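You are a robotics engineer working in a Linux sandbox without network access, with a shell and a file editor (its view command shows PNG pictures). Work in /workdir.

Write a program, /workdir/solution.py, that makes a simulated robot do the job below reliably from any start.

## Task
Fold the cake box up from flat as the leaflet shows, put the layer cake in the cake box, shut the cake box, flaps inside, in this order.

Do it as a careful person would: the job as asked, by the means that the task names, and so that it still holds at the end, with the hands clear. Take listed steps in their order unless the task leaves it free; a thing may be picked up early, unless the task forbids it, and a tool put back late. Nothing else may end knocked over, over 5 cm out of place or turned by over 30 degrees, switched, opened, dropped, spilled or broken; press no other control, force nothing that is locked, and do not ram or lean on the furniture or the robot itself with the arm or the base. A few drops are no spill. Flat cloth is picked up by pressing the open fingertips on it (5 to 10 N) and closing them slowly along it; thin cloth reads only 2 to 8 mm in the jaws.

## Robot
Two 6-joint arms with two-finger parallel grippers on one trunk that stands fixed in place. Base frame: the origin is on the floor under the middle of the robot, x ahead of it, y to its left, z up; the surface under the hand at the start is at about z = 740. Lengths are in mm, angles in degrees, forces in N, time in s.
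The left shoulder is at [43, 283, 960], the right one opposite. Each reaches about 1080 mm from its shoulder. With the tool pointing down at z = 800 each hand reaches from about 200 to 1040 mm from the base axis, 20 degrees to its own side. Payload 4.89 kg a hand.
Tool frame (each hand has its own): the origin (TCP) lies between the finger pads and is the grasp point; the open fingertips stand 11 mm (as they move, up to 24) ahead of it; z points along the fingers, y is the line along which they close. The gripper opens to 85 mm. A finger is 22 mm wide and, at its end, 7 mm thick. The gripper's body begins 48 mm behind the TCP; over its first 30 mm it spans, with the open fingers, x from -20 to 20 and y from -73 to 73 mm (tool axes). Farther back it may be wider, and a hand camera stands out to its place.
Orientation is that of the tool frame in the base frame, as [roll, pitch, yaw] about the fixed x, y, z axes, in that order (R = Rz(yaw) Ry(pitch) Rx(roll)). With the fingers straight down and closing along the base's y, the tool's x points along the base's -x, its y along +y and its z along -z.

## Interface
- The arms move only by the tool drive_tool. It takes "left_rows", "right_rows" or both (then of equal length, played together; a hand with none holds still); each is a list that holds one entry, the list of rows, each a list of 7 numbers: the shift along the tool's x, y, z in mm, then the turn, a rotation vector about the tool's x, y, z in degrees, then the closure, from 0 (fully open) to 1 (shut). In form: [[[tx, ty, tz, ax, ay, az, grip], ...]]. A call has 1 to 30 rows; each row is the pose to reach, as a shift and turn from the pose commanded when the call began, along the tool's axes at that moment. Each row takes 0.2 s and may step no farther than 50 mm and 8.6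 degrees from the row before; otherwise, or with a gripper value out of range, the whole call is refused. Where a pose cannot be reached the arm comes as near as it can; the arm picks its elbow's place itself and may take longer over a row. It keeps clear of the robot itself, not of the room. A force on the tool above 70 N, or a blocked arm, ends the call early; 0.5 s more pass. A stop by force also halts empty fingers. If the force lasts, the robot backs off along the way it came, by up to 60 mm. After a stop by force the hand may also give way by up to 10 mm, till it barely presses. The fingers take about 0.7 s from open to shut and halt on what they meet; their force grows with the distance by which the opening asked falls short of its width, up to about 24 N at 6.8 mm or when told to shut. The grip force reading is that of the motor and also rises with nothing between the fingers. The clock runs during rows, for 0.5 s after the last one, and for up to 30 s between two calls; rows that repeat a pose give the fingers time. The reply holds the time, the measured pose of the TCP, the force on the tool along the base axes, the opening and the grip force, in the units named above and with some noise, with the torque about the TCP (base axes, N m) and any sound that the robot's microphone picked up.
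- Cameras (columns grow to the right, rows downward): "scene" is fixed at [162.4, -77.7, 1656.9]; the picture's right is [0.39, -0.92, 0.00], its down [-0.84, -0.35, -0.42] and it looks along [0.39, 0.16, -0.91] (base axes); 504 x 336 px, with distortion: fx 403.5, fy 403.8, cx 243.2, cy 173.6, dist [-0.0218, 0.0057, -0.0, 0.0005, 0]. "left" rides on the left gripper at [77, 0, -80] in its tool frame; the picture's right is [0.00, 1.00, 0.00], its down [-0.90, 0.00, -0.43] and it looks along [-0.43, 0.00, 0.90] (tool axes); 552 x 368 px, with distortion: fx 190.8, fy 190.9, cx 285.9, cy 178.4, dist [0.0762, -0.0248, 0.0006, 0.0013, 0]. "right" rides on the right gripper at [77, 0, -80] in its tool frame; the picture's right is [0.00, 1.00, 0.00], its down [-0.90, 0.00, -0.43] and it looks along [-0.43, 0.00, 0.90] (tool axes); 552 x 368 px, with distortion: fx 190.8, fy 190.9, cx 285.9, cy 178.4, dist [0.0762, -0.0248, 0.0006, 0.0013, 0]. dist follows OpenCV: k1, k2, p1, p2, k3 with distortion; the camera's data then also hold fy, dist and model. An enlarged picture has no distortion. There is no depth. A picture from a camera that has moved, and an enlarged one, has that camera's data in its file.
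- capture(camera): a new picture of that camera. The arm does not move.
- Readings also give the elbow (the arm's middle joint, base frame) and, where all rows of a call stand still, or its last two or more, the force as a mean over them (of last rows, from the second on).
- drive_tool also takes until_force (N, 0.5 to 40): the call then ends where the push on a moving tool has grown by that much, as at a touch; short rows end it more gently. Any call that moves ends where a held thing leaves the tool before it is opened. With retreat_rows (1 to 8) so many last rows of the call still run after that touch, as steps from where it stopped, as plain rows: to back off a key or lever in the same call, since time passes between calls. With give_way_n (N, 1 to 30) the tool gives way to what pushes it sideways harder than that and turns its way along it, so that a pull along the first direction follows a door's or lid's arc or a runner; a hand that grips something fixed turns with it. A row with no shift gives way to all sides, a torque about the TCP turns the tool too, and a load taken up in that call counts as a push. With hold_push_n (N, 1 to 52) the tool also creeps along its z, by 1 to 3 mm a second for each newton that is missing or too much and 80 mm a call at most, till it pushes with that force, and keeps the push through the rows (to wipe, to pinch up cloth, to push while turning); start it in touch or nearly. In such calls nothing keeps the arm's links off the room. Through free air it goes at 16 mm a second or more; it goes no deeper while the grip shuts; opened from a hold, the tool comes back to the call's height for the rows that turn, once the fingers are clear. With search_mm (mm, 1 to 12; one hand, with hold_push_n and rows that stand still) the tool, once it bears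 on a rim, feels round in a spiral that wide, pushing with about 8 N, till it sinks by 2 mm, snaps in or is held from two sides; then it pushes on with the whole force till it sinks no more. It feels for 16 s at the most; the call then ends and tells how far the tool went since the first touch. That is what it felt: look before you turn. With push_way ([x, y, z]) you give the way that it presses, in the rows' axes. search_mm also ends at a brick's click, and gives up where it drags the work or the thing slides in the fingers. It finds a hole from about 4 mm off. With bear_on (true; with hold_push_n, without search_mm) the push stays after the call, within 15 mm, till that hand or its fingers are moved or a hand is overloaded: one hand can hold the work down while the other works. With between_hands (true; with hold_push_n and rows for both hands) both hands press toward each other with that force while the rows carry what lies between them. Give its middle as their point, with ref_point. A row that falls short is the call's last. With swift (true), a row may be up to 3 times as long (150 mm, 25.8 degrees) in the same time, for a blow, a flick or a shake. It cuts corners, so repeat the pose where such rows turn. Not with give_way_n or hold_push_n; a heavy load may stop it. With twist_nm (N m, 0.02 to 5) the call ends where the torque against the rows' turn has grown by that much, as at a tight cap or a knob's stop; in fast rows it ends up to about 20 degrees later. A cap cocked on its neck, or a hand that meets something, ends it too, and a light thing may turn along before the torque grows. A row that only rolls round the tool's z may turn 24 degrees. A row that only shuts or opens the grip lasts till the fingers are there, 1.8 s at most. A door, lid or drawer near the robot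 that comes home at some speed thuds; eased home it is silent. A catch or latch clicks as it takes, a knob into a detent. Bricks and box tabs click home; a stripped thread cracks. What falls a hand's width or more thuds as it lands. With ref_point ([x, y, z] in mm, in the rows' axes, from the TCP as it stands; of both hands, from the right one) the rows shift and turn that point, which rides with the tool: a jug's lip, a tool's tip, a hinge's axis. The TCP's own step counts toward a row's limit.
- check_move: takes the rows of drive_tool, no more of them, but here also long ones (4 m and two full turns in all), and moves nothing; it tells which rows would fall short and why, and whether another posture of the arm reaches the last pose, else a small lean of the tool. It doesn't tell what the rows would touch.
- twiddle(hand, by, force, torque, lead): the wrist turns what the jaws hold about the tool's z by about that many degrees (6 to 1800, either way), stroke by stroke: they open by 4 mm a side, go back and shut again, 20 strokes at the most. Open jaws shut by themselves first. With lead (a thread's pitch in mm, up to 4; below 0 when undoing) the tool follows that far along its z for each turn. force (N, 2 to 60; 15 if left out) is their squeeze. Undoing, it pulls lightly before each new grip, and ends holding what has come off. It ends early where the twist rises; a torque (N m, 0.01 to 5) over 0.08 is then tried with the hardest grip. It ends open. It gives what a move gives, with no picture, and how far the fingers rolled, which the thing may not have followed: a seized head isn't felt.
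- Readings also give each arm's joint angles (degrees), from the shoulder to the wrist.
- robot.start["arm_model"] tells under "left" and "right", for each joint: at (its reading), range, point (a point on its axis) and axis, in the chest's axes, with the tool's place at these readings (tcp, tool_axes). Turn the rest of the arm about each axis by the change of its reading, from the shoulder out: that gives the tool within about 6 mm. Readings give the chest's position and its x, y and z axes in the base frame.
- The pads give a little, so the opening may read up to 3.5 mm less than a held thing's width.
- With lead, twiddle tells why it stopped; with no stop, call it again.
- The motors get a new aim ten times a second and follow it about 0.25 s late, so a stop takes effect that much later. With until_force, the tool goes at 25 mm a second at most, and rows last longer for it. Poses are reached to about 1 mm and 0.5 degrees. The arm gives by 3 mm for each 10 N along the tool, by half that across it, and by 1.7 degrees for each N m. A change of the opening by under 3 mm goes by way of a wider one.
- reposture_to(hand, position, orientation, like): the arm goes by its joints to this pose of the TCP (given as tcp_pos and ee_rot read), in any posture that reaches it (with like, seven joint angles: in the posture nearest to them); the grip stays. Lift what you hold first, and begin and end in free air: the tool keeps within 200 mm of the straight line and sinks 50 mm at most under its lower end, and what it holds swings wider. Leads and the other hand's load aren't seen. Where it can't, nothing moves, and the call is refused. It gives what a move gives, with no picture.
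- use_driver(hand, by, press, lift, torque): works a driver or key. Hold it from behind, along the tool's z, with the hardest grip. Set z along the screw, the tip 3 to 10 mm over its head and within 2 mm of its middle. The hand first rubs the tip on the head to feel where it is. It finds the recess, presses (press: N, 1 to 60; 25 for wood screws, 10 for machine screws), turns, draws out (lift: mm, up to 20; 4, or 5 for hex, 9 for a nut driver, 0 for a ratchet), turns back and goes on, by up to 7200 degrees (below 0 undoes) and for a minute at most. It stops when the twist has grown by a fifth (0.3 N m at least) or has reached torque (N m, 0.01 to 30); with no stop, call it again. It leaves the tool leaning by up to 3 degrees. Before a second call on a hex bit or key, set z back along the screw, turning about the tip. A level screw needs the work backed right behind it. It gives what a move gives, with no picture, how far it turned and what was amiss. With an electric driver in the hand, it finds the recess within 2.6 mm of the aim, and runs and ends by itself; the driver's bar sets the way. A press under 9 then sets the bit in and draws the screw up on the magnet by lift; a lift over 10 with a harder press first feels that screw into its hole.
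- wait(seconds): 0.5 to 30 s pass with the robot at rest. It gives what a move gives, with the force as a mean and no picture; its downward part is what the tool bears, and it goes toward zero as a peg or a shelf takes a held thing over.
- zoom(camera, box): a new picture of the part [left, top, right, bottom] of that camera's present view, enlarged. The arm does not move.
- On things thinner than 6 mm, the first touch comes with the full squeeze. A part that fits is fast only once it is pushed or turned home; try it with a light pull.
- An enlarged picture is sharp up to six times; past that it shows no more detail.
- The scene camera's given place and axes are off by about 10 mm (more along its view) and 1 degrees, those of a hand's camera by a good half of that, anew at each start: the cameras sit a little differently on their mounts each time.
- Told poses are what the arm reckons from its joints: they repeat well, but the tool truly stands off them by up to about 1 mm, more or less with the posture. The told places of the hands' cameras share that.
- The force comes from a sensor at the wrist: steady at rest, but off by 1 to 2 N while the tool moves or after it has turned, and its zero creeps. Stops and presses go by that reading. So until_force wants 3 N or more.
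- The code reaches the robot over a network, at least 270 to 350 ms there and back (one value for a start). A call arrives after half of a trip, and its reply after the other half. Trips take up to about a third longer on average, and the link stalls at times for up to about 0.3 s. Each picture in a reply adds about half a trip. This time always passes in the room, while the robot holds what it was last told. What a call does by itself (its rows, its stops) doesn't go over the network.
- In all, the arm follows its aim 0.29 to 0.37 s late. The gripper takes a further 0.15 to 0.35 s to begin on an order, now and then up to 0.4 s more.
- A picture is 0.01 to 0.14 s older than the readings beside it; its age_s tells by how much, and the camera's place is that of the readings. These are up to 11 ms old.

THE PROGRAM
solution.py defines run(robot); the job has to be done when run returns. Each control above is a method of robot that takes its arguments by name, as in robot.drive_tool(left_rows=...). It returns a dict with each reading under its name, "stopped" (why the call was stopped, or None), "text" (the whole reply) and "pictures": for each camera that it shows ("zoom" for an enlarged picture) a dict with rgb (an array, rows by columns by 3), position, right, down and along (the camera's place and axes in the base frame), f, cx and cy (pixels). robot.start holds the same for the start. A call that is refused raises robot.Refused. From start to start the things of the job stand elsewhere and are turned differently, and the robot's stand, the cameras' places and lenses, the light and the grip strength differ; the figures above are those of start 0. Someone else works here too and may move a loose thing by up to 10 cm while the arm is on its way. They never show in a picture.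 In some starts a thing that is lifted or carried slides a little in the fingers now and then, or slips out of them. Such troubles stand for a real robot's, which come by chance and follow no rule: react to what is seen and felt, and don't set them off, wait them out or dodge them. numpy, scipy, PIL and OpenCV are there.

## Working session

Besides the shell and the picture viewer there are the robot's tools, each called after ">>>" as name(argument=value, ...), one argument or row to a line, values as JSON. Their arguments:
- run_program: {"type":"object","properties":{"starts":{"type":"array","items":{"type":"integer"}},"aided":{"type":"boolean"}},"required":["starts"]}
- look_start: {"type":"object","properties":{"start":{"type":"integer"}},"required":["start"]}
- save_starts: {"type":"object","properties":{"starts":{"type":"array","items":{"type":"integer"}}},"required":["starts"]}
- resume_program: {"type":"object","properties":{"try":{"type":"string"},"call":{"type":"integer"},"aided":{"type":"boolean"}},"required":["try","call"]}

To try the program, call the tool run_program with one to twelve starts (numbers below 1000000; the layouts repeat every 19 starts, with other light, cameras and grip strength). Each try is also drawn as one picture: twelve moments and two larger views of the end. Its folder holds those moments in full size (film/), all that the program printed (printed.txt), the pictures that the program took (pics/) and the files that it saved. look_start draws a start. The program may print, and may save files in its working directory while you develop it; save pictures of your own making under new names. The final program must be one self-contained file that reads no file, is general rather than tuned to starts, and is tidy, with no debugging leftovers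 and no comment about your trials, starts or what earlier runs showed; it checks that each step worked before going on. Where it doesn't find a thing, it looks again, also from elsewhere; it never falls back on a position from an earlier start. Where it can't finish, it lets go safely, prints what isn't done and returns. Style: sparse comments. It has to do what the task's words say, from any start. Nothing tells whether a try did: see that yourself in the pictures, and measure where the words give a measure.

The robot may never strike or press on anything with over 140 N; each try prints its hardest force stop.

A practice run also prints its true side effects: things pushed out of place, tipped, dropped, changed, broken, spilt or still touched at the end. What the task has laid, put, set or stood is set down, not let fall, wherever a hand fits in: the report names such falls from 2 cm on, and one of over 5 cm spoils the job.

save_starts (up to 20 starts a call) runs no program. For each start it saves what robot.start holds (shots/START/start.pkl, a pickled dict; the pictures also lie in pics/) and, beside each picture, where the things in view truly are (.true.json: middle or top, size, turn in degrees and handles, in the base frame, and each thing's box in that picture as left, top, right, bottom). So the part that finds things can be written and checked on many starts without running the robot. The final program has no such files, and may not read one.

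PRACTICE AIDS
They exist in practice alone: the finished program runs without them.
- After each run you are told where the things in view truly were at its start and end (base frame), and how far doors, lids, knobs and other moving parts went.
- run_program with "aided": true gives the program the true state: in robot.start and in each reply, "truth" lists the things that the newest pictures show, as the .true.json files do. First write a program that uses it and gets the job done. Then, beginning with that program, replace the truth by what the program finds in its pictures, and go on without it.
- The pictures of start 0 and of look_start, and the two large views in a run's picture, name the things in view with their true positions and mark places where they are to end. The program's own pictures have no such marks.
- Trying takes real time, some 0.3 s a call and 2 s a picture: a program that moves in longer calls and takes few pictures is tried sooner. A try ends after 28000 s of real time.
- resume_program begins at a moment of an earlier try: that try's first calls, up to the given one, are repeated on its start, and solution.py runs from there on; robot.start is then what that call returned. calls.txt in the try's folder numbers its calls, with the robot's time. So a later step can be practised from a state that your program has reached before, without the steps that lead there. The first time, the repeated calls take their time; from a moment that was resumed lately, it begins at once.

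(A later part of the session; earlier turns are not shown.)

```bash
cd /workdir; cat src/a_math.py src/b_card.py src/d_arms.py src/e_poses.py
```

```text
"""Fold a cake box up from its flat blank, put the layer cake in it and shut it."""
import re
from contextlib import suppress
from itertools import chain, product

import cv2
import numpy as np
from scipy.optimize import least_squares
from scipy.spatial.transform import Rotation

HANDS = ('left', 'right')
TABLE = 740.0
CARD = 1.6
CAKE = (140, 52, 30)
BOARD = (200, 130, 12)
UP = np.array([0, 0, 1.0])


class Failed(Exception):
    pass


class OutOfReach(Failed):
    pass


def first(items):
    return items[0]


def sind(a):
    return np.sin(np.radians(a))


def cosd(a):
    return np.cos(np.radians(a))


def wrap(a):
    return (a + 180) % 360 - 180


def bearing(v):
    return np.degrees(np.arctan2(v[..., 1], v[..., 0]))


def turn(axis, degrees):
    return Rotation.from_rotvec(np.asarray(axis, float) * degrees, degrees=True).as_matrix()


def pose(R, p):
    T = np.eye(4)
    T[:3, :3], T[:3, 3] = R, p
    return T


def on_table(x, y, yaw):
    T = np.zeros(np.shape(yaw) + (4, 4))
    T[..., 0, 0] = T[..., 1, 1] = cosd(yaw)
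    T[..., 0, 1], T[..., 1, 0] = -sind(yaw), sind(yaw)
    T[..., 0, 3], T[..., 1, 3], T[..., 2, 3] = x, y, TABLE
    T[..., 2, 2] = T[..., 3, 3] = 1
    return T


def planar(T):
    return np.array([T[0, 3], T[1, 3], bearing(T[:, 0])])


def apply(T, P):
    P = np.asarray(P, float)
    return P @ np.swapaxes(T[..., :3, :3], -1, -2) + (T[..., None, :3, 3] if T.ndim > 2 else T[:3, 3])


def shifted(T, d):
    return pose(T[:3, :3], T[:3, 3] + d)


def raised(T, height):
    return shifted(T, [0, 0, height])


def axes(z, x):
    z = np.asarray(z, float) / np.linalg.norm(z)
    x = np.asarray(x, float) - z * np.dot(x, z)
    x /= np.linalg.norm(x)
    return np.column_stack([x, np.cross(z, x), z])


def rotvec(A, B):
    return Rotation.from_matrix(A[:3, :3].T @ B[:3, :3]).as_rotvec(degrees=True)


def blend(A, B, t):
    return pose(A[:3, :3] @ turn(rotvec(A, B), t), A[:3, 3] + t * (B[:3, 3] - A[:3, 3]))


# ---- The card. Box frame: x along the long side, y toward the lid, z up from the table. ----

def mirrored(half):
    return half + [(-x, y) for x, y in half[::-1]]


def card_panels():
    """name: (parent, point on the crease, axis of the crease, outline as it lies flat)"""
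    across = lambda parent, y, half: (parent, (0, y), (np.sign(y), 0, 0), mirrored(half))
    panels = {
        'base': (None, None, None, mirrored([(91, -49.5), (91, 49.6)])),
        'front': across('base', -49.5, [(91.5, -49.5), (91.5, -91.7)]),
        'ridge': across('front', -91.7, [(88.5, -91.7), (88.2, -96.5)]),
        'inner': across('ridge', -96.5, [(88.2, -96.5), (85.5, -137.5), (66.3, -137.5), (66, -139.4), (33, -139.4), (32.7, -137.5)]),
        'back': across('base', 49.6, [(91.3, 49.6), (91.3, 91.6)]),
        'lid': across('back', 91.6, [(87.5, 91.6), (87.5, 183.6)]),
        'flap': across('lid', 183.6, [(82.3, 183.6), (70.5, 217.6)]),
    }
    side = [(91, -47.4), (133, -47.4), (133, 47.1), (91, 47.1)]
    ear = [(93, -47.4), (93, -103), (121.5, -103), (131.7, -83), (131.7, -47.4)]
    wing = [(87.5, 96.2), (93, 97.3), (100, 101), (107, 108), (112, 115.5), (117, 124.5), (122.3, 135.5), (122.3, 164.5), (87.5, 178.7)]
    for k in (1, -1):
        flip = lambda outline: [(k * x, y) for x, y in outline]
        panels['side', k] = ('base', (91 * k, 0), (0, -k, 0), flip(side))
        panels['ear', k] = (('side', k), (0, -47.4), (-1, 0, 0), flip(ear))
        panels['wing', k] = ('lid', (87.5 * k, 0), (0, -k, 0), flip(wing))
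    return panels


def edge_points(outline, spacing):
    """Points along an outline, with the direction of the edge at each."""
    outline = np.array(outline, float)
    points, ways = [], []
    for a, b in zip(outline, np.roll(outline, -1, 0)):
        length = np.linalg.norm(b - a)
        n = int(length / spacing)
        points += [a + (b - a) * (i + .5) / n for i in range(n)]
        ways += [(b - a) / length] * n
    return np.pad(points, ((0, 0), (0, 1))), np.pad(ways, ((0, 0), (0, 1)))


PANELS = card_panels()
CORNERS = {name: np.pad(np.array(p[3], float), ((0, 0), (0, 1))) for name, p in PANELS.items()}
EDGES = {name: edge_points(p[3], 4) for name, p in PANELS.items()}


def folded(B, angles):
    """The pose of each panel, for a box at B with its creases at these angles."""
    poses = {}
    for name, (parent, point, axis, _) in PANELS.items():
        if parent is None:
            poses[name] = shifted(B, [0, 0, .8])
        elif angles.get(name):
            R, p = turn(axis, angles[name]), np.array([*point, 0])
            poses[name] = poses[parent] @ pose(R, p - R @ p)
        else:
            poses[name] = poses[parent]
    return poses


def card_shape(B, angles):
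    return [apply(T, CORNERS[name]) for name, T in folded(B, angles).items()]


def lid_point(back, lid, along, below):
    """(y, z) of a point so far along the lid from its crease and so far under it."""
    slope = 180 - back - lid
    return (49.6 + 42 * cosd(back) - along * cosd(slope) - below * sind(slope),
            .8 + 42 * sind(back) + along * sind(slope) - below * cosd(slope))


# ---- The arms ----

SHOULDER = {'left': np.array([60, 420.0]), 'right': np.array([60, -420.0])}
SIDE = {'left': 1, 'right': -1}
HAND = {1: 'left', -1: 'right'}
OTHER = {'left': 'right', 'right': 'left'}
TIP = 23.8


def tips(width):
    """How far the fingertips stand ahead of the TCP at this opening."""
    return TIP + 57.15 * (np.sqrt(1 - (width / 114.3 - .106) ** 2) - .994)


def arm_posture(hand, T):
    """The wrist's distance from the shoulder's axis, the stretch of the arm and the roll of its last joint."""
    wrist = T[..., :3, 3] - 242 * T[..., :3, 2]
    way = wrist[..., :2] - SHOULDER[hand]
    radius = np.maximum(np.linalg.norm(way, axis=-1), 135)
    plane = bearing(way) + SIDE[hand] * np.degrees(np.arcsin(134 / radius))
    tilt = np.arctan2(T[..., 0, 2] * cosd(plane) + T[..., 1, 2] * sind(plane), -T[..., 2, 2])
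    stretch = np.hypot(np.sqrt(radius ** 2 - 134 ** 2) - 100 * np.cos(tilt), wrist[..., 2] - 960 - 100 * np.sin(tilt))
    return radius, stretch, wrap(bearing(T[..., 0]) - plane - 180)


def strain(hand, T):
    """By about how many mm a tool pose is out of easy reach; below zero it has room to spare."""
    radius, stretch, roll = arm_posture(hand, T)
    other = np.linalg.norm(T[..., :2, 3] - SHOULDER[OTHER[hand]], axis=-1)
    shelf = np.where(T[..., 2, 3] < TABLE + 90, 190 + 58 * np.abs(T[..., 0, 1]) - T[..., 0, 3], -99)
    return np.maximum.reduce([stretch - 805, 300 - radius, 280 - other, 2 * (np.abs(roll) - 162), shelf])


def within_reach(hand, T):
    """T, drawn toward the shoulder or away from it as far as the arm needs."""
    for _ in range(3):
        radius, stretch, _ = arm_posture(hand, T)
        way = (apply(T, [0, 0, -242])[:2] - SHOULDER[hand]) / radius
        T = shifted(T, [*way * (max(310 - radius, 0) - max(stretch - 808, 0)), 0])
    return T


def overhead(hand, xy, height, heading):
    """The tool pointing down over xy, or as near to that as is easily reached."""
    return within_reach(hand, pose(axes(-UP, [cosd(heading), sind(heading), 0]), [max(xy[0], 270), xy[1], TABLE + height]))


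class Arms:
    """Keeps track of the commanded poses and turns lists of poses into rows."""

    def __init__(self, robot):
        self.robot, self.state = robot, robot.start
        self.aim = {hand: self.place(hand) for hand in HANDS}
        self.trust = {hand: 2 for hand in HANDS}
        self.zero = {hand: np.array(self.state[hand + '_force']) for hand in HANDS}
        self.opening = {hand: min(self.width(hand), 85) for hand in HANDS}

    def place(self, hand):
        return pose(Rotation.from_euler('xyz', self.state[hand + '_ee_rot'], degrees=True).as_matrix(), self.state[hand + '_tcp_pos'])

    def width(self, hand):
        return self.state[hand + '_grip_width']

    def force(self, hand):
        return np.array(self.state[hand + '_force']) - self.zero[hand]

    def settle(self, *hands):
        """The hands stand in free air: zero their force and check the commanded pose against the measured one."""
        for hand in hands:
            self.zero[hand] = np.array(self.state[hand + '_force'])
            if np.linalg.norm(self.place(hand)[:3, 3] - self.aim[hand][:3, 3]) > 2:
                self.trust[hand] = 0
            self.aim[hand] = blend(self.aim[hand], self.place(hand), 1 / (1 + self.trust[hand]))
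            self.trust[hand] = min(self.trust[hand] + 1, 6)

    def resync(self, hand):
        T = self.place(hand)
        give = T[:3, :3] @ (T[:3, :3].T @ self.force(hand) * [.15, .15, .3])
        self.aim[hand], self.trust[hand] = shifted(T, -give), 0

    def rows(self, paths):
        rows = {}
        for hand, path in paths.items():
            rows[hand + '_rows'], last = [[]], np.zeros(3)
            for T, width in path:
                v = rotvec(self.aim[hand], T)
                last = min(v, v - 360 * v / (np.linalg.norm(v) + 1e-9), key=lambda v: np.linalg.norm(v - last)) if v.any() else v
                shift = (np.linalg.inv(self.aim[hand]) @ T)[:3, 3]
                rows[hand + '_rows'][0].append([float(x) for x in (*shift, *last, np.clip(1 - width / 85, 0, 1))])
        return rows

    def paths(self, ways, step, twist, smooth=False):
        """ways: for each hand a list of poses or (pose, opening). The lists run in step."""
        stops = {}
        for hand, way in ways.items():
            stops[hand] = [(self.aim[hand], self.opening[hand])]
            for item in way + way[-1:] * (max(map(len, ways.values())) - len(way)):
                stops[hand].append(item if isinstance(item, tuple) else (item, stops[hand][-1][1]))
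        paths = {hand: [] for hand in ways}
        for legs in zip(*[zip(way, way[1:]) for way in stops.values()]):
            sizes = [max(np.linalg.norm((B - A)[:3, 3]) / step, np.linalg.norm(rotvec(A, B)) / twist) for (A, _), (B, _) in legs]
            n = max(1, int(np.ceil(max(sizes) - 1e-6)))
            for hand, ((A, a), (B, b)) in zip(ways, legs):
                paths[hand] += [(blend(A, B, i / n), a + (b - a) * i / n if smooth else b) for i in range(1, n + 1)]
        return paths

    def go(self, ways, step=40, twist=8, smooth=False, carrying=False, **options):
        """Returns False if the move ended early, at the touch asked for or because the load left the hand."""
        paths = self.paths(ways, step, twist, smooth)
        while any(paths.values()):
            self.state = self.robot.drive_tool(**self.rows({hand: path[:30] for hand, path in paths.items()}), **options)
            why, short = self.state['stopped'] or '', 'out of reach' in self.state['text']
            row = re.search(r'row (\d+)', why)
            done = int(row.group(1)) if row else 30
            for hand, path in paths.items():
                self.aim[hand], self.opening[hand] = path[:done][-1]
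                if why or short or 'hold_push_n' in options:
                    self.resync(hand)
            if 'held thing' in why and not carrying:
                paths = self.paths({hand: path[done - 1:] for hand, path in paths.items()}, step, twist)
            elif why and ('held thing' in why or 'until_force' in options):
                return False
            elif why or short:
                raise Failed(why) if why else OutOfReach('a pose was out of reach')
            else:
                paths = {hand: path[30:] for hand, path in paths.items()}
        return True

    def route(self, hand, T, width, height):
        """Up to that height, across and down to T, turning the way that keeps the last joint in its range."""
        now, level = self.aim[hand], max(TABLE + height, self.aim[hand][2, 3], T[2, 3])
        A, B = (within_reach(hand, raised(P, level - P[2, 3])) for P in (now, T))
        plain = wrap(bearing(B[:, 0]) - bearing(A[:, 0]))
        roll = arm_posture(hand, B)[2] - arm_posture(hand, A)[2]
        half = turn(UP, (plain + 360 * np.round((roll - plain) / 360)) / 2)
        middle = blend(pose(half @ A[:3, :3], A[:3, 3]), pose(half.T @ B[:3, :3], B[:3, 3]), .5)
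        return [raised(now, np.clip(TABLE + 110 - now[2, 3], 0, 70)), A, (within_reach(hand, middle), width), B, T]

    def can(self, ways):
        paths = self.paths(ways, 150, 60)
        if max(map(len, paths.values())) > 30:
            paths = self.paths(ways, 900, 170)
        return 'fall short' not in self.robot.check_move(**self.rows(paths))['text']

    def clear_ways(self, routes):
        """The routes run together if they can, else one after the other; None if neither works."""
        for late in (None, *routes):
            ways = {hand: [self.aim[hand]] * len(routes[OTHER[hand]]) + way if hand == late else way for hand, way in routes.items()}
            if self.can(ways):
                return ways

    def travel(self, routes):
        ways = self.clear_ways(routes)
        if not ways:
            raise OutOfReach('the hands cannot get there')
        self.go(ways)

    def bear(self, hand, force):
        """Presses straight down, and goes on pressing while the other hand works."""
        down = [float(v) for v in -self.aim[hand][2, :3]]
        self.go({hand: [self.aim[hand]] * 5}, hold_push_n=float(np.clip(force + self.zero[hand][2], 1, 52)), bear_on=True, push_way=down)
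        if self.force(hand)[2] < force / 2:
            raise Failed('the holding finger found nothing to press on')


# ---- Tool poses in the box frame. k = 1 or -1 names an end of the box. ----

def tool(point, heading, offset, lean=(0, 0)):
    """The tool's own point offset lies at point, its x runs along heading, and the wrist leans along x and y."""
    R = axes([*-np.tan(np.radians(lean)), -1], [cosd(heading), sind(heading), 0])
    return pose(R, np.asarray(point, float) - R @ offset)


def outward(k):
    return 90 - 90 * k


def holder(k, x, y, width, swing=0):
    """Two open fingertips on the card, the wrist leaning out of the other hand's way."""
    heading = outward(k) + swing
    lean = 20 * np.array([cosd(heading), sind(heading)])
    return lambda z: (tool((k * x, y, z), heading, (11, 0, tips(width)), lean), width)


def ridge_holder(z):
    """The shut fingers on the front wall, leaning away from the lid and the other arm."""
    return tool((55, -50, 44 + z), 90, (5, 0, TIP), (12, -22)), 0


def lid_stop(z):
    """One fingertip before the front wall, and one as a ceiling for the lid to slide under."""
    return tool((8, 6, 43.3 + z), 0, (11, -30, tips(60)), (20, -10)), 60


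# A shut finger whose narrow face stands d outside of a crease, at height z.
def end_finger(k, crease, y):
    return lambda d, z: tool((k * (crease + d), y, z), outward(k), (-11, 0, TIP))


def front_finger(crease):
    return lambda d, z: tool((15, crease - d, z), 90, (11, 0, TIP))


def rear_finger(crease, x, lean=0):
    return lambda d, z: tool((x, crease + d, z), 90, (-11, 0, TIP), (lean, 0))


def ear_finger(k, a):
    """The shut fingertip rolls on the ear's outer face, corner after corner, so that it does not drag the side along."""
    corner, radius = ((-11, 7), 46) if a < 34 else ((-7, 13), 39) if a < 90 else ((7, 13), 25)
    x, y = [94, -47.4] - radius * np.array([sind(a), cosd(a)]) - corner + .8 * np.array([cosd(a), -sind(a)])
    return tool((k * x, y, np.interp(a, [0, 90], [7, 14])), outward(k), (0, 0, TIP))


def straddle(front, inner, lean, slack=0):
    """One finger behind the front wall and one on the inner wall, for these angles of the two."""
    way = lambda a: np.array([-cosd(a), sind(a)])
    foot, across = np.array([-49.5, .8]), way(180 - lean)
    top = foot + 42.2 * way(front)
    ridge = top + 4.8 * way(front + np.interp(inner, [85, 160, 180], [8, 25, 55]))
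    touch = ridge + 25 * way(front + inner) + (.8 + 7 * max(0, sind(180 - front - inner - lean))) * way(front + inner - 90)
    normal = way(front + 90)
    width = slack + max(((touch - foot) @ normal + .8) / (across @ normal), (touch - ridge) @ across + .8, (touch - top) @ across + .8)
    return tool((20, *touch), 0, (0, -width / 2, tips(width)), (0, -lean)), width


def ridge_finger(z):
    return tool((-52, -48 + max(0, 46 - z) / 4, z), 180, (11, 0, TIP), (-20, 0)), 0


def lid_guide(k, back, lid, along, x, slant=1, below=-.8):
    """An open hand at one end of the lid: the inner finger on the lid, the outer one beside the wing."""
    point = (k * x, *lid_point(back, lid, along, below))
    return tool(point, 90 - 28 * slant * k, (-11, -25 * k, tips(50)), (15 * slant * k, 0)), 50


def cake_grip(x, y, z, heading=180):
    return tool((x, y, z), heading, (0, 0, tips(CAKE[1])))


def wall_grip(k, flip, z=12):
    return tool((k * 92.5, 0, z), 90 * flip, (0, 0, TIP))
```

```bash
cd /workdir; cat src/c_view.py src/f_room.py; cat dev/dbg.py
```

```text
# ---- Seeing ----

class View:
    """A picture and its camera. seat: how the camera truly sits on its mount (shift, turn)."""

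    def __init__(self, picture, camera, seat):
        self.pic, self.camera, self.seat = picture, camera, seat
        self.rgb = picture['rgb'].astype(np.float32)
        r, g, b = cv2.split(cv2.GaussianBlur(self.rgb, (0, 0), .7))
        self.red = (r + b - 2 * g) / (r + g + b + 20)
        self.warm = (r - b) / (r + g + b + 20)
        self.told = np.column_stack([picture[k] for k in ('right', 'down', 'along')])
        bright = np.maximum(r, g)
        dark = np.uint8((self.warm < .13) & (bright < 110) | (bright < 30))
        self.hidden = np.float32(cv2.dilate(cv2.morphologyEx(dark, cv2.MORPH_OPEN, np.ones((3, 3))), np.ones((5, 5))))
        wood = (self.warm > .15) & (self.red < .18) & (self.hidden == 0)
        self.wood_warm, self.wood_red = (np.median(self.warm[wood]), np.median(self.red[wood])) if wood.any() else (.22, .02)
        self.level = self.wood_red + .14
        self.card = np.float32(np.where(self.red > self.level, 1, -1) * (1 - self.hidden))

    def eye(self):
        return self.pic['position'] + self.told @ self.seat[:3]

    def project(self, P):
        pic, seat = self.pic, self.seat
        d = ((P - pic['position']) @ self.told - seat[:3]) @ turn(seat[3:], 1)
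        xy = d[..., :2] / np.maximum(d[..., 2:], 1)
        k1, k2, p1, p2, k3 = pic.get('dist', np.zeros(5))
        x, y = xy[..., 0], xy[..., 1]
        r2 = np.minimum(x * x + y * y, 3.3)
        gain = 1 + r2 * (k1 + r2 * (k2 + r2 * k3))
        u = x * gain + 2 * p1 * x * y + p2 * (r2 + 2 * x * x)
        v = y * gain + 2 * p2 * x * y + p1 * (r2 + 2 * y * y)
        uv = np.stack([pic['cx'] + pic['f'] * u, pic['cy'] + pic.get('fy', pic['f']) * v], -1)
        return np.where(d[..., 2:] > 1, np.clip(uv, -2000, 2000), -2000)

    @staticmethod
    def sample(image, uv):
        uv = np.asarray(uv, np.float32)
        values = cv2.remap(image, uv[..., 0], uv[..., 1], cv2.INTER_LINEAR, borderMode=cv2.BORDER_REPLICATE)
        values[~((uv >= 0) & (uv <= np.array(image.shape[1::-1]) - 1)).all(-1)] = np.nan
        return values

    def cover(self, polygons, scale=2):
        """A mask of what these polygons cover in the picture."""
        mask = np.zeros(np.array(self.red.shape) * scale, np.uint8)
        for P in polygons:
            ring = np.linspace(P, np.roll(P, -1, 0), 4, endpoint=False).transpose(1, 0, 2).reshape(-1, 3)
            cv2.fillPoly(mask, [np.int32(np.round(((self.project(ring) + .5) * scale - .5) * 8))], 1, shift=3)
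        return cv2.resize(mask.astype(np.float32), self.red.shape[::-1], interpolation=cv2.INTER_AREA)


class Grid:
    """A square of the table, seen from above."""

    def __init__(self, middle, half, cell):
        self.origin, self.cell = np.asarray(middle[:2], float) - half, cell
        steps = np.arange(int(2 * half / cell) + 1) * cell
        self.xy = self.origin + np.stack(np.meshgrid(steps, steps), -1)

    def show(self, view, image, z=TABLE):
        return view.sample(image, view.project(np.dstack([self.xy, np.full(self.xy.shape[:2], z)])))

    def cells(self, P):
        return (np.asarray(P)[..., :2] - self.origin) / self.cell

    def fill(self, polygons):
        mask = np.zeros(self.xy.shape[:2], np.uint8)
        for P in polygons:
            cv2.fillPoly(mask, [np.int32(np.round(self.cells(P) * 8))], 1, shift=3)
        return mask

    def read(self, image, P):
        col, row = np.moveaxis(np.clip(np.round(self.cells(P)), 0, len(image) - 1).astype(int), -1, 0)
        return image[row, col]


def search(view, image, shape, middle, half, yaws, size):
    """The place near middle where shape(pose) best matches what is positive in image. Returns (score, place)."""
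    cell = size / 65
    grid, patch = Grid(middle, half + size, cell), Grid(middle, size, cell)
    seen, eye, best = np.nan_to_num(grid.show(view, np.float32(image))), view.eye(), (-1, np.array([*middle[:2], 0]))
    for yaw in yaws:
        polygons = [eye + (P - eye) * (eye[2] - TABLE) / (eye[2] - P[:, 2:]) for P in shape(on_table(*middle[:2], yaw))]
        inside = patch.fill(polygons)
        around = cv2.dilate(inside, np.ones((9, 9))) - inside
        if not around.any():
            continue
        template = np.float32(inside / inside.sum() - around / around.sum()) / 2
        _, score, _, at = cv2.minMaxLoc(cv2.matchTemplate(seen, template, cv2.TM_CCORR))
        if score > best[0]:
            best = score, np.array([*(grid.xy[at[1], at[0]] + size), yaw])
    return best


def search_card(view, angles, middle, half, yaws=range(0, 360, 8)):
    return search(view, view.card, lambda B: card_shape(B, angles), middle, half, yaws, 260)


def rough_angles(views, place, angles, free):
    """Tries the free creases through their range, one by one, and keeps what explains the red in the pictures best."""
    B, angles = on_table(*place), dict(angles)
    for name in list(free) * min(len(free), 2):
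        def merit(change):
            shape = card_shape(B, {**angles, **change})
            return sum((view.cover(shape, 1) * view.card).sum() for view in views) - 2 * abs(change[name] - now)
        now = angles.get(name, 0)
        changes = [{name: a} for a in (now, *range(-48 if name[0] == 'ear' else 0, 135 if name == 'lid' else 90, 11))]
        if name == 'back':
            changes += [{**change, 'lid': angles.get('lid', 0) + now - change[name]} for change in changes]
        angles.update(max(changes, key=merit))
    return angles


def match_edges(view, poses, reach):
    """Where the picture shows the edge of the card near each point of the model's silhouette."""
    names = np.concatenate([[i] * len(EDGES[name][0]) for i, name in enumerate(PANELS)])
    flat = np.vstack([EDGES[name][0] for name in PANELS])
    P = np.vstack([apply(poses[name], EDGES[name][0]) for name in PANELS])
    Q = np.vstack([apply(poses[name], EDGES[name][0] + EDGES[name][1]) for name in PANELS])
    uv = view.project(P)
    along = view.project(Q) - uv
    length = np.linalg.norm(along, axis=1) + 1e-9
    normal = along[:, ::-1] * [1, -1] / length[:, None]
    scale = view.pic['f'] / ((P - view.eye()) @ view.told[:, 2])
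    line = lambda image, steps: view.sample(image, uv[:, None] + normal[:, None] * np.array(steps)[:, None])
    cover = view.cover([apply(poses[name], CORNERS[name]) for name in PANELS])
    normal *= np.where(np.diff(line(cover, [-2, 2]))[:, 0] > 0, -1, 1)[:, None]
    covered = line(cover, [-3, -1.5, 1.5, 3, 4.5])
    rim = (covered[:, :2].min(1) > .8) & (covered[:, 2:].max(1) < .2) & (length > .35 * scale)
    steps = np.arange(-reach - 3, reach + 3.1, .5)
    red = line(view.red, steps)
    rim &= line(view.hidden, [-3, 0, 3]).max(1) == 0
    inner, outer = (red[:, :-12] + red[:, 2:-10]) / 2, (red[:, 12:] + red[:, 10:-2]) / 2
    drop = np.where((inner > view.level) & (outer < view.level), inner - outer + red[:, 4:-8] - red[:, 8:-4], 0)
    drop = np.nan_to_num(drop) * (1 - .4 * np.abs(steps[6:-6]) / reach)
    best, rows = drop.argmax(1), np.arange(len(P))
    a, b = inner[rows, best], outer[rows, best]
    window = red[rows[:, None], best[:, None] + np.arange(2, 11)]
    share = np.clip((window - b[:, None]) / np.maximum(a - b, .01)[:, None], -.2, 1.2)
    offset = steps[best + 2] - .25 + .5 * share.sum(1)
    found = (drop[rows, best] > .15) & np.isfinite(offset)
    return dict(panel=names[rim], flat=flat[rim], normal=normal[rim], scale=scale[rim], found=found[rim],
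                at=(uv + normal * np.nan_to_num(offset)[:, None])[rim])


class Fit:
    """Fits the card's silhouette to pictures: its place, the free creases and, if asked, the cameras' seats."""

    def __init__(self, views, place, angles, free=(), calibrate=False, leeway=100, reaches=(12, 7, 4, 3, 2.5)):
        self.views, self.free, self.angles = views, list(free), angles
        self.cameras = sorted({view.camera for view in views}) if calibrate else []
        start = np.array([*place, 0, *[angles.get(name, 0) for name in free], *[0] * 6 * len(self.cameras)], float)
        spread = np.array([leeway, leeway, leeway / 2, .3, *[3.5] * len(free), *[8, 8, 8, 1, 1, 1] * len(self.cameras)])
        x = start
        for reach in reaches:
            self.set(x)
            self.matches = [match_edges(view, self.poses, reach) for view in views]

            def residuals(x):
                self.set(x)
                errors = np.concatenate([e[m['found']] for e, m in zip(self.errors(), self.matches)])
                soft = np.sign(errors) * np.sqrt(np.log1p((errors / (reach / 5)) ** 2)) * (reach / 5)
                return np.concatenate([soft, (x - start) / spread])
            x = least_squares(residuals, x, x_scale='jac', max_nfev=6).x
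        self.set(x)
        self.panel = np.concatenate([m['panel'] for m in self.matches])
        self.error = np.concatenate([np.where(m['found'], e / m['scale'], 99) for e, m in zip(self.errors(), self.matches)])
        self.share = (np.abs(self.error) < 2).sum() / max(len(self.error), 30)

    def set(self, x):
        self.place, self.bias = x[:3].copy(), x[3]
        self.angles = {**self.angles, **dict(zip(self.free, x[4:]))}
        self.seats = dict(zip(self.cameras, x[4 + len(self.free):].reshape(-1, 6).copy()))
        self.poses = folded(on_table(*self.place), self.angles)
        for view in self.views:
            view.seat = self.seats.get(view.camera, view.seat)

    def errors(self):
        T = np.array(list(self.poses.values()))
        for view, m in zip(self.views, self.matches):
            P = np.einsum('nij,nj->ni', T[m['panel'], :3, :3], m['flat']) + T[m['panel'], :3, 3]
            yield ((m['at'] - view.project(P)) * m['normal']).sum(1) - self.bias


def block(T, length, width, bottom, top):
    """The top and the sides of a block."""
    ring = np.array([(1, 1), (-1, 1), (-1, -1), (1, -1)]) * [length / 2, width / 2]
    upper, lower = (apply(T, np.column_stack([ring, [z] * 4])) for z in (top, bottom))
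    return [upper] + [np.array([upper[i - 1], upper[i], lower[i], lower[i - 1]]) for i in range(4)]


def search_cake(view, middle, half, bottom):
    """The cake is a deeper orange than the wood, and not as red as the card."""
    orange = np.clip((view.warm - view.wood_warm + view.red - view.wood_red - .05) / .06, -1, 1)
    image = np.where(view.red > view.level, -1, orange) * (1 - view.hidden)
    shape = lambda T: block(T, *CAKE[:2], bottom, bottom + CAKE[2])
    score, place = search(view, image, shape, middle, half, range(0, 180, 8), 130)
    return search(view, image, shape, place, 40, place[2] + np.arange(-9, 10, 3), 130)


def search_board(view, cake):
    """The board under the cake is paler and yellower than the table."""
    light = np.log(view.rgb.sum(2) + 20)
    pale = (light - cv2.GaussianBlur(light, (0, 0), 40)) - 4 * (view.red - view.wood_red)
    image = np.where(view.warm > .6 * view.wood_warm, np.clip(pale / .15, -1, 1), -1) * (1 - view.hidden)
    image[view.cover(block(on_table(*cake), *CAKE[:2], BOARD[2], BOARD[2] + CAKE[2])) > 0] = .3
    return search(view, image, lambda T: block(T, *BOARD[:2], BOARD[2], BOARD[2])[:1], cake, 30, cake[2] + np.arange(-20, 21, 4), 160)


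def fit_cake(view, place, top):
    """Fits the outline of the cake's top. Returns its place and the share of the outline that agrees."""
    flat, ways = edge_points(np.array([(1, 1), (-1, 1), (-1, -1), (1, -1)]) * [CAKE[0] / 2, CAKE[1] / 2], 3)
    outward = ways[:, [1, 0, 2]] * [1, -1, 0]
    start = np.array(place, float)
    colour = np.log(cv2.GaussianBlur(view.rgb, (0, 0), .8) + 12)
    colour = np.dstack([colour.mean(2), 5 * view.warm, 5 * view.red])
    seen = lambda x, P: view.project(apply(on_table(*x), P + top * UP))
    x, rows = start.copy(), np.arange(len(flat))
    for reach in (12, 8, 5, 4):
        steps = np.arange(-reach - 1.5, reach + 1.6, .5)
        line = seen(x, flat[:, None] + outward[:, None] * steps[:, None])
        along = view.sample(colour, line)
        change = np.nan_to_num(np.linalg.norm(along[:, 6:] - along[:, :-6], axis=2))
        peak = (change[:, 1:-1] >= np.maximum(change[:, :-2], change[:, 2:])) & (change[:, 1:-1] > np.maximum(.45 * change.max(1), .14)[:, None])
        at = line[rows, peak.argmax(1) + 4]
        visible = view.sample(view.hidden, line)[:, :len(steps) // 2 + 4].max(1) == 0
        found = peak.any(1) & visible
        way = seen(x, flat + ways) - seen(x, flat)
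        normal = way[:, ::-1] * [1, -1]
        normal /= np.abs((normal * (seen(x, flat + outward) - seen(x, flat))).sum(1))[:, None] + 1e-9
        error = lambda x: ((at - seen(x, flat)) * normal).sum(1)[found]
        x = least_squares(lambda x: np.concatenate([error(x), (x - start) / [30, 30, 15]]), x, loss='cauchy', f_scale=reach / 4).x
    return x, (np.abs(error(x)) < 2.2).sum() / max(visible.sum(), len(flat) / 2)


# ---- Planning where the box is worked on ----

MIDDLE = np.array([0, 39, 0])
HAND_BALLS = np.array([(0, 0, 15, 13), (0, 25, -35, 25), (0, -25, -35, 25), (-15, 0, -103, 40), (77, 0, -92, 30), (0, 0, -170, 50), (0, 0, -242, 65)], float)
LOCKED = {('side', 1): 89.4, ('side', -1): 89.4, ('ear', 1): 90, ('ear', -1): 90, 'front': 89.3, 'ridge': 92.5, 'inner': 86.7}


def outline(angles):
    """Points round the card as it stands."""
    poses = folded(np.eye(4), angles)
    points = np.vstack([apply(poses[name], np.vstack([CORNERS[name], EDGES[name][0][::8]])) for name in PANELS])
    return points[np.hypot(*(points - MIDDLE).T[:2]) > 85]


# What each stage needs: the shape of the card, the yaws at which the arms pass each other,
# points that must lie over the table, points where an edge is caught, and key poses of the hands.
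WALL_STAGE = (
    {}, (55, 132), [(k * x, y, 0) for k in (1, -1) for x, y in ((90, -90), (80, 35), (58, 64))],
    [(-136, 0, 0), (136, 0, 0), (15, -142, 0)],
    [(HAND[k], T) for k in (1, -1) for T in (end_finger(k, 91, 0)(50, 0), ear_finger(k, -55), ear_finger(k, 0), ear_finger(k, 145), holder(k, 50, 55, 50)(0)[0])]
    + [('left', front_finger(-96.5)(48, 0)), ('left', straddle(28, 75, 20, 22)[0]), ('right', ridge_finger(44)[0])])
LID_STAGE = (
    LOCKED, (79, 132), [(k * x, y, 0) for k in (1, -1) for x, y in ((90, -50), (85, 45), (38, 120))],
    [(-125, 150, 0), (125, 150, 0), (-35, 220, 0), (-30, 187, 0)],
    [(HAND[k], T) for k in (1, -1) for T in (end_finger(k, 87.5, 150)(42, 0), holder(k, 35, 113, 30)(0)[0], lid_guide(k, 52, 96, 48, 44)[0])]
    + [('right', rear_finger(183.6, -30)(42, 0)), ('left', ridge_holder(0)[0]), ('right', tool((0, 0, 6), 180, (0, 0, TIP)))])


def signed_distance(mask, cell):
    """How far each cell lies outside of the mask."""
    distance = lambda m: np.minimum(cv2.distanceTransform(np.uint8(m), cv2.DIST_L2, 5), 999)
    return (np.maximum(distance(mask == 0) - .5, 0) - np.maximum(distance(mask != 0) - .5, 0)) * cell


class Room:
    """Maps of the table's edge, of what stands tall on the table, and of the low things: the board and the robot's shelf."""
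< truncated lines 274-282 >
...) > .6 * view.wood_warm)
            _, label = cv2.connectedComponents(cv2.morphologyEx(np.uint8(wood), cv2.MORPH_OPEN, np.ones((2, 2))))
            table = label == np.argmax(np.bincount(label[label > 0], minlength=2))
            votes, denied = votes + np.where(table, 1, -.7 * known), denied | (known & ~table)
        free = cv2.morphologyEx(np.uint8(votes > 0), cv2.MORPH_OPEN, np.ones((3, 3))) | card
        hull = np.zeros_like(free)
        broad = cv2.morphologyEx(np.uint8(votes > 0), cv2.MORPH_OPEN, cv2.getStructuringElement(cv2.MORPH_ELLIPSE, (21, 21)))
        cv2.fillConvexPoly(hull, cv2.convexHull(cv2.findNonZero(cv2.morphologyEx(broad * ~denied, cv2.MORPH_OPEN, np.ones((3, 3))))), 1)
        tall = cv2.morphologyEx(hull & ~free & 1, cv2.MORPH_OPEN, cv2.getStructuringElement(cv2.MORPH_ELLIPSE, (7, 7)))
        low = grid.fill(block(on_table(*board), *BOARD[:2], 0, 0)[:1]) | (grid.xy[..., 0] < 165)
        self.over_table = -signed_distance(hull, grid.cell)
        self.from_tall, self.from_low = signed_distance(tall, grid.cell), signed_distance(low, grid.cell)
        self.from_all = np.minimum(self.from_tall, self.from_low)

    def card_room(self, B, points):
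        return self.grid.read(self.from_all, apply(B, points)).min(-1)

    def support(self, B, points):
        return self.grid.read(self.over_table, apply(B, points)).min(-1)

    def hand_room(self, T, low=True):
        """The gap between the hand and the things about. The tall one, the leaflet, leans away from its foot."""
        P, radius = apply(T, HAND_BALLS[:, :3]), HAND_BALLS[:, 3]
        height = P[..., 2] - TABLE
        gap = np.where(height - radius < 270, self.grid.read(self.from_tall, P) + .3 * height - radius, 99)
        if low:
            gap = np.minimum(gap, np.where(height - radius < 20, self.grid.read(self.from_low, P) - radius, 99))
        return gap.min(-1)

    def near_edge(self, B, points):
        """The card's edge is harder to catch where the table's edge runs close by it."""
        return np.maximum(20 - np.abs(self.grid.read(self.over_table, apply(B, points))).min(-1), 0)

    def lack(self, B, stage):
        """By how many mm a place falls short of a stage's needs, and how awkward it is otherwise."""
        angles, yaws, must, catches, poses = stage
        reach = np.max([strain(hand, B @ T) for hand, T in poses], 0)
        gap = np.minimum(self.card_room(B, outline(angles)), np.min([self.hand_room(B @ T) for _, T in poses], 0))
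        awkward = .15 * np.maximum(reach + 80, 0) + np.maximum(18 - gap, 0) + self.near_edge(B, catches) / 3 + 3 * (self.support(B, catches) < 0)
        askew = 2 * (np.abs(wrap(bearing(B[..., 0]) - np.mean(yaws))) - np.ptp(yaws) / 2)
        return np.maximum.reduce([reach, askew, 5 - gap, 3 - self.support(B, must)]), awkward

    def work_place(self, place, stages):
        """The best place for these stages, with the lid about toward the robot, and what it lacks."""
        seeds = np.array([[place[0], place[1], 92]])
        for span, counts in (((260, 220, 36), (23, 19, 10)), ((20, 20, 6), (5, 5, 4)), ((6, 6, 2), (5, 5, 3))):
            steps = np.array(list(product(*[np.linspace(-s, s, n) for s, n in zip(span, counts)])))
            x, y, yaw = tries = (seeds[:, None] + steps).reshape(-1, 3).T
            B = on_table(x, y, yaw)
            needs = np.array([self.lack(B, stage) for stage in stages])
            passage = self.grid.read(self.from_all, np.linspace(apply(on_table(*place), MIDDLE), apply(B, [MIDDLE])[:, 0], 12))
            lack = np.maximum(needs[:, 0].max(0), np.minimum(passage[0] - 10, 95) - passage.min(0))
            cost = 6 * np.maximum(lack + 2, 0) + needs[:, 1].sum(0) + .3 * np.abs(yaw - 90) + .01 * np.hypot(x - place[0], y - place[1])
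            seeds = tries.T[cost.argsort()[:60]]
        return seeds[0], lack[cost.argmin()]

    def slides(self, place, goal, angles, ends):
        """Ways to lead the box by a side wall: out to a free spot, round, and on to the goal, as far as one grip takes it. Best first."""
        begin, end = (apply(on_table(*p), MIDDLE)[:2] for p in (place, goal))
        spots = np.vstack([begin, end + np.stack(np.meshgrid(*[np.arange(-192, 193, 16)] * 2), -1).reshape(-1, 2)])[:, None]
        change, grips, plans = wrap(goal[2] - place[2]), list(product(ends, HANDS, (1, -1))), []
        for swing in (change, change - 360 * np.sign(change))[:1 + (abs(change) > 90)]:
            t, n = np.linspace(0, 1, 7)[:, None], int(abs(swing) / 12) + 1
            middles = np.concatenate([begin + (spots - begin) * t, np.repeat(spots, n, 1), (spots + (end - spots) * t)[:, 1:]], 1)
            yaws = np.broadcast_to(place[2] + swing * np.r_[[0] * 7, np.arange(1, n + 1) / n, [1] * 6], middles.shape[:2])
            B = on_table(middles[..., 0] + MIDDLE[1] * sind(yaws), middles[..., 1] - MIDDLE[1] * cosd(yaws), yaws)
            tight = np.maximum(14 - self.card_room(B, outline(angles)), 0) + np.maximum(55 - self.support(B, [MIDDLE]), 0)
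            to_go = .02 * np.linalg.norm(np.diff(middles, axis=1), axis=2) + np.abs(np.diff(yaws)) / 40
            poses = [B @ wall_grip(k, flip) for k, _, flip in grips]
            lacks = np.array([np.maximum(strain(hand, T), 3 - self.hand_room(T)) for (_, hand, _), T in zip(grips, poses)])
            cost = (tight ** 2).sum(1) / 20 + to_go.sum(1) + 10 * np.maximum(lacks.min(0).max(1), 0)
            for grip, lack in zip(grips, lacks):
                held = np.cumprod(lack <= 0, 1) > 0
                left = (to_go * ~held[:, 1:]).sum(1) / (to_go.sum(1) + 1e-6)
                total = cost + 6 * (left > 0) + 20 * left + 999 * (left > .85) + .1 * np.where(held, lack + 50, 0).max(1).clip(0)
                i = total.argmin()
                plans.append((total[i], *grip, B[i, held[i]]))
        return sorted(plans, key=first)

    def first_folds(self, place, goal):
        """Ways to fold one side where the blank lies: (cost, end, folding hand, place along the side, swing of the holder)."""
        B, plans = on_table(*place), []
        for k in (1, -1):
            onward = self.slides(place, goal, {('side', k): 85}, [k])[0][0]
            for hand in HANDS:
                for y in (0, -22, 22):
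                    for swing in (0, -30, 30, -55, 55):
                        finger, hold = end_finger(k, 91, y), holder(-k, 55, y, 56, swing)(0)[0]
                        poses = [(hand, B @ finger(50, 0)), (hand, B @ finger(-35, 12)), (OTHER[hand], B @ hold)]
                        lack = max(max(strain(h, T), 4 - self.hand_room(T)) for h, T in poses)
                        crossed = k * SIDE[hand] * -B[1, 0]
                        cost = onward + 10 * max(lack, 0) + .1 * max(lack + 50, 0) + 10 * crossed + 300 * max(crossed - .3, 0) + abs(y) / 5 + abs(swing) / 12
                        cost += self.near_edge(B, [(k * 136, y, 0)]) / 2 + 50 * (self.support(B, [(-k * 55, y, 0)]) < 35)
                        plans.append((cost, k, hand, y, swing))
        return sorted(plans, key=first)



# ======== development add-on ========
import pickle, time, traceback, os
np.set_printoptions(precision=1, suppress=True, linewidth=170)
_LOG = open('log.txt', 'w')
def log(*a): print(*a, file=_LOG, flush=True)
TRUE = {'right side': ('side', 1), 'left side': ('side', -1), 'right front ear': ('ear', 1), 'left front ear': ('ear', -1), 'front wall': 'front', 'wall top': 'ridge', 'inner wall': 'inner',
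        'back wall': 'back', 'lid': 'lid', 'right lid wing': ('wing', 1), 'left lid wing': ('wing', -1), 'lid flap': 'flap'}
nm = lambda n: n if isinstance(n, str) else n[0][0] + '+-'[n[1] < 0]
v3 = lambda v: '[' + ' '.join(f'{x:.1f}' for x in v) + ']'


class Spy:
    def __init__(s, robot):
        s._r, s.n, s.t, s.things, s.start, s.Refused, s.hard = robot, 0, 0, {}, robot.start, robot.Refused, 0
        s.note(robot.start)

    def note(s, r):
        t = r.get('truth') or []
        if isinstance(t, dict): t = t.get('things', t)
        s.things.update({k['name'].replace('cake box ', ''): k for k in t})
        s.t = r.get('time_s', s.t)

    def __getattr__(s, name):
        def call(**kw):
            r = getattr(s._r, name)(**kw)
            s.n += 1; s.note(r)
            if r.get('stopped') and 'held thing' not in r['stopped']: log(f'      #{s.n} stop:', r['stopped'][:110] + (' || ' + r['text'].replace('\n', ' ')[:700] if 'limit' in r['stopped'] else ''))
            for l in r.get('text', '').split('\n'):
                if any(w in l for w in ('click', 'thud', 'out of reach', 'fall short', 'crack')): log(f'      #{s.n} {name}:', l[:170])
            return r
        return call

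    def place(s, name='cake box'):
        b = s.things.get(name)
        return b and np.array([*b['centre'][:2], b['yaw']])

    def angles(s):
        return {v: s.things[k]['now'] for k, v in TRUE.items() if k in s.things}

    def err(s, place, name='cake box'):
        t = s.place(name)
        if t is None: return ''
        d = turn(UP, -t[2]) @ [*(place - t)[:2], 0]
        return 'err' + v3([d[0], d[1], wrap(place[2] - t[2]) if name == 'cake box' else wrap(2 * (place[2] - t[2])) / 2])


def true_angles(spy, names=None):
    return ' '.join(f'{nm(n)}={a:.0f}' for n, a in spy.angles().items() if abs(a) >= .5 and (names is None or n in names))


def wrap_method(cls, name, after=None, before=None):
    plain = getattr(cls, name)
    def method(self, *a, **k):
        if before: before(self, *a, **k)
        try:
            r = plain(self, *a, **k)
        except Failed as e:
            if name in ('glance', 'catch', 'look'): log(f'    {name} FAILED #{self.robot.n}', e, f'share {FITS[-1].share:.2f}', self.robot.err(FITS[-1].place), 'was', self.robot.err(self.place), true_angles(self.robot))
            raise
        if after: after(self, r, *a, **k)
        return r
    setattr(cls, name, method)


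FITS, SHOTS = [], []
wrap_method(Fit, '__init__', after=lambda f, *a, **k: FITS.__setitem__(slice(None), FITS[-6:] + [f]))
wrap_method(Eyes, 'see', after=lambda j, v, c: SHOTS.append(dict(n=j.robot.n, camera=c, pic={**v.pic, 'rgb': cv2.imencode('.png', v.pic['rgb'])[1]}, seat=v.seat, place=j.place, angles=dict(j.angles), things=dict(j.robot.things), doing=getattr(j, 'doing', ''))))
STATE = ('seats', 'place', 'angles', 'locked', 'cake', 'lack')
def after_look(j, r, *a, **k):
    spy = j.robot; T = spy.angles()
    log(f'  look #{spy.n} t{spy.t:.0f} {v3(j.place)} {spy.err(j.place)} sh{max([f.share for f in FITS if f.place is j.place] + [0]):.2f}', ' '.join(f"{nm(n)}={j.angles[n]:.0f}" + (f"/{T[n]:.0f}" if n in T else '') for n in j.angles if not (j.locked and n in LOCKED and abs(T.get(n, 90) - j.angles[n]) < 6)))
    pickle.dump({k: getattr(j, k, 0) for k in STATE}, open(f'state_{spy.n}.pkl', 'wb'))
def after_survey(j, r):
    log(f'survey #{j.robot.n} t{j.robot.t:.0f} {v3(j.place)} {j.robot.err(j.place)} sh{FITS[-1].share:.2f} cake {v3(j.cake)} {j.robot.err(j.cake, "layer cake")}')
    pickle.dump(j.room.__dict__ | {'grid': None}, open('room.pkl', 'wb'))
    pickle.dump({k: getattr(j, k, 0) for k in STATE}, open(f'state_{j.robot.n}.pkl', 'wb'))
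wrap_method(Eyes, 'look', after_look)
wrap_method(Eyes, 'survey', after_survey)
wrap_method(Eyes, 'glance', lambda j, r, *h, **k: log(f"    glance {''.join(x[0] for x in h)} {j.robot.err(FITS[-1].place)} d{np.linalg.norm((FITS[-1].place - j.place)[:2]):.1f} sh{FITS[-1].share:.2f} n{len(FITS[-1].error)}"))
wrap_method(Job, 'catch', lambda j, r, hand, f, reach, force, z: log(f'    catch off {r[0]:.1f} d {r[1] - reach:.1f} z {z:.1f} at {j.tip_height(hand):.1f} in {j.room.support(j.B, [f(reach, 0)[:3, 3]]):.0f} f{v3(j.push(hand))}'))
wrap_method(Job, 'sight_cake', lambda j, r: log(f'    cake {v3(j.cake)} {j.robot.err(j.cake, "layer cake")}'))
wrap_method(Job, 'cake_is_in', lambda j, r: log(f'    cake in {r} {j.robot.err(j.cake, "layer cake")}', v3(apply(np.linalg.inv(j.B), [*j.cake[:2], TABLE]))))
wrap_method(Job, 'guide', lambda j, r, way, step: log(f"    guide {v3(way[-1])} l{v3(j.push('left'))} r{v3(j.push('right'))} {j.robot.err(j.place)}", true_angles(j.robot, ('back', 'lid', 'flap', *WINGS))))
wrap_method(Job, 'best_place', lambda j, r, st: log(f'    goal {v3(r[0])} lack {r[1]:.0f}'))
def tipat(j, hand, T): return apply(np.linalg.inv(j.B) @ T, [0, 0, TIP])
VERBOSE = []
def after_go(j, r, hand, way, **k):
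    if VERBOSE: log(f"      #{j.robot.n} go {hand} aim{v3(tipat(j, hand, j.arms.aim[hand]))} at{v3(tipat(j, hand, j.arms.place(hand)))} f{v3(j.push(hand))} zero{v3(j.arms.zero[hand])} w{j.arms.width(hand):.1f} g{j.arms.state[hand + '_gripper_force']:.0f}")
    if j.doing == 'locking the front wall': log(f"    go {hand} w{j.arms.width('left'):.1f}/{j.arms.opening['left']:.1f} g{j.arms.state['left_gripper_force']:.0f} l{v3(j.push('left'))} r{v3(j.push('right'))} {j.robot.err(j.place)}", true_angles(j.robot, ('front', 'ridge', 'inner', *EARS, *SIDES)))
    if j.doing == 'creasing the lid' and hand == 'right': log(f"    go r{v3(j.push('right'))} {j.robot.err(j.place)}", true_angles(j.robot, ('back', 'lid', 'flap', *WINGS)))
    if j.doing == 'pushing the lid home': log(f"    go {hand} tip{v3(apply(np.linalg.inv(j.B) @ j.arms.place(hand), [0, 0, TIP]))} l{v3(j.push('left'))} r{v3(j.push('right'))} {j.robot.err(j.place)}", true_angles(j.robot, ('back', 'lid', 'flap', *WINGS)))
wrap_method(Job, 'go', after_go)
wrap_method(Job, 'square_sides', lambda j, r: log('    squared', j.robot.err(j.place), true_angles(j.robot)))
wrap_method(Job, 'set_cake_down', before=lambda j: log(f"    set down: width {j.arms.width('right'):.1f} grip {j.arms.state['right_gripper_force']:.1f}"), after=lambda j, r: log(f"    down at {j.arms.place('right')[2, 3] - TABLE - tips(52):.1f}", j.robot.things['layer cake'].get('foot_top_z') if j.robot.things else ''))
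for _n in ('fold_side', 'slide', 'fold_ear', 'hook_inner', 'raise_front', 'lock_front', 'crease_wing', 'crease_flap', 'put_cake', 'crease_lid', 'tuck_lid', 'push_home'):
    wrap_method(Job, _n, before=lambda j, *a, _n=_n, **k: log(_n, [x for x in a if isinstance(x, (int, str))], f'#{j.robot.n}'))
_print = print
def print(*a, **k):
    _print(*a, **k)
    if 'file' not in k: _print('PRINT', *a, file=_LOG, flush=True)
_run = run
def run(robot):
    spy = Spy(robot)
    try:
        (resume if 'resume' in globals() else _run)(spy)
    except Exception:
        log(traceback.format_exc()); _print(traceback.format_exc()[-400:])
    finally:
        log(f'end #{spy.n} t{spy.t:.0f}', true_angles(spy))
        pickle.dump(SHOTS, open('shots.pkl', 'wb'))


def restored(spy, folder, n):
    j = Job(spy); spy.n = n
    j.__dict__.update(pickle.load(open(f'/workdir/runs/{folder}/state_{n}.pkl', 'rb')))
    j.room = Room.__new__(Room); j.room.__dict__.update(pickle.load(open(f'/workdir/runs/{folder}/room.pkl', 'rb'))); j.room.grid = Grid((650, 50), 700, 4)
    return j
```

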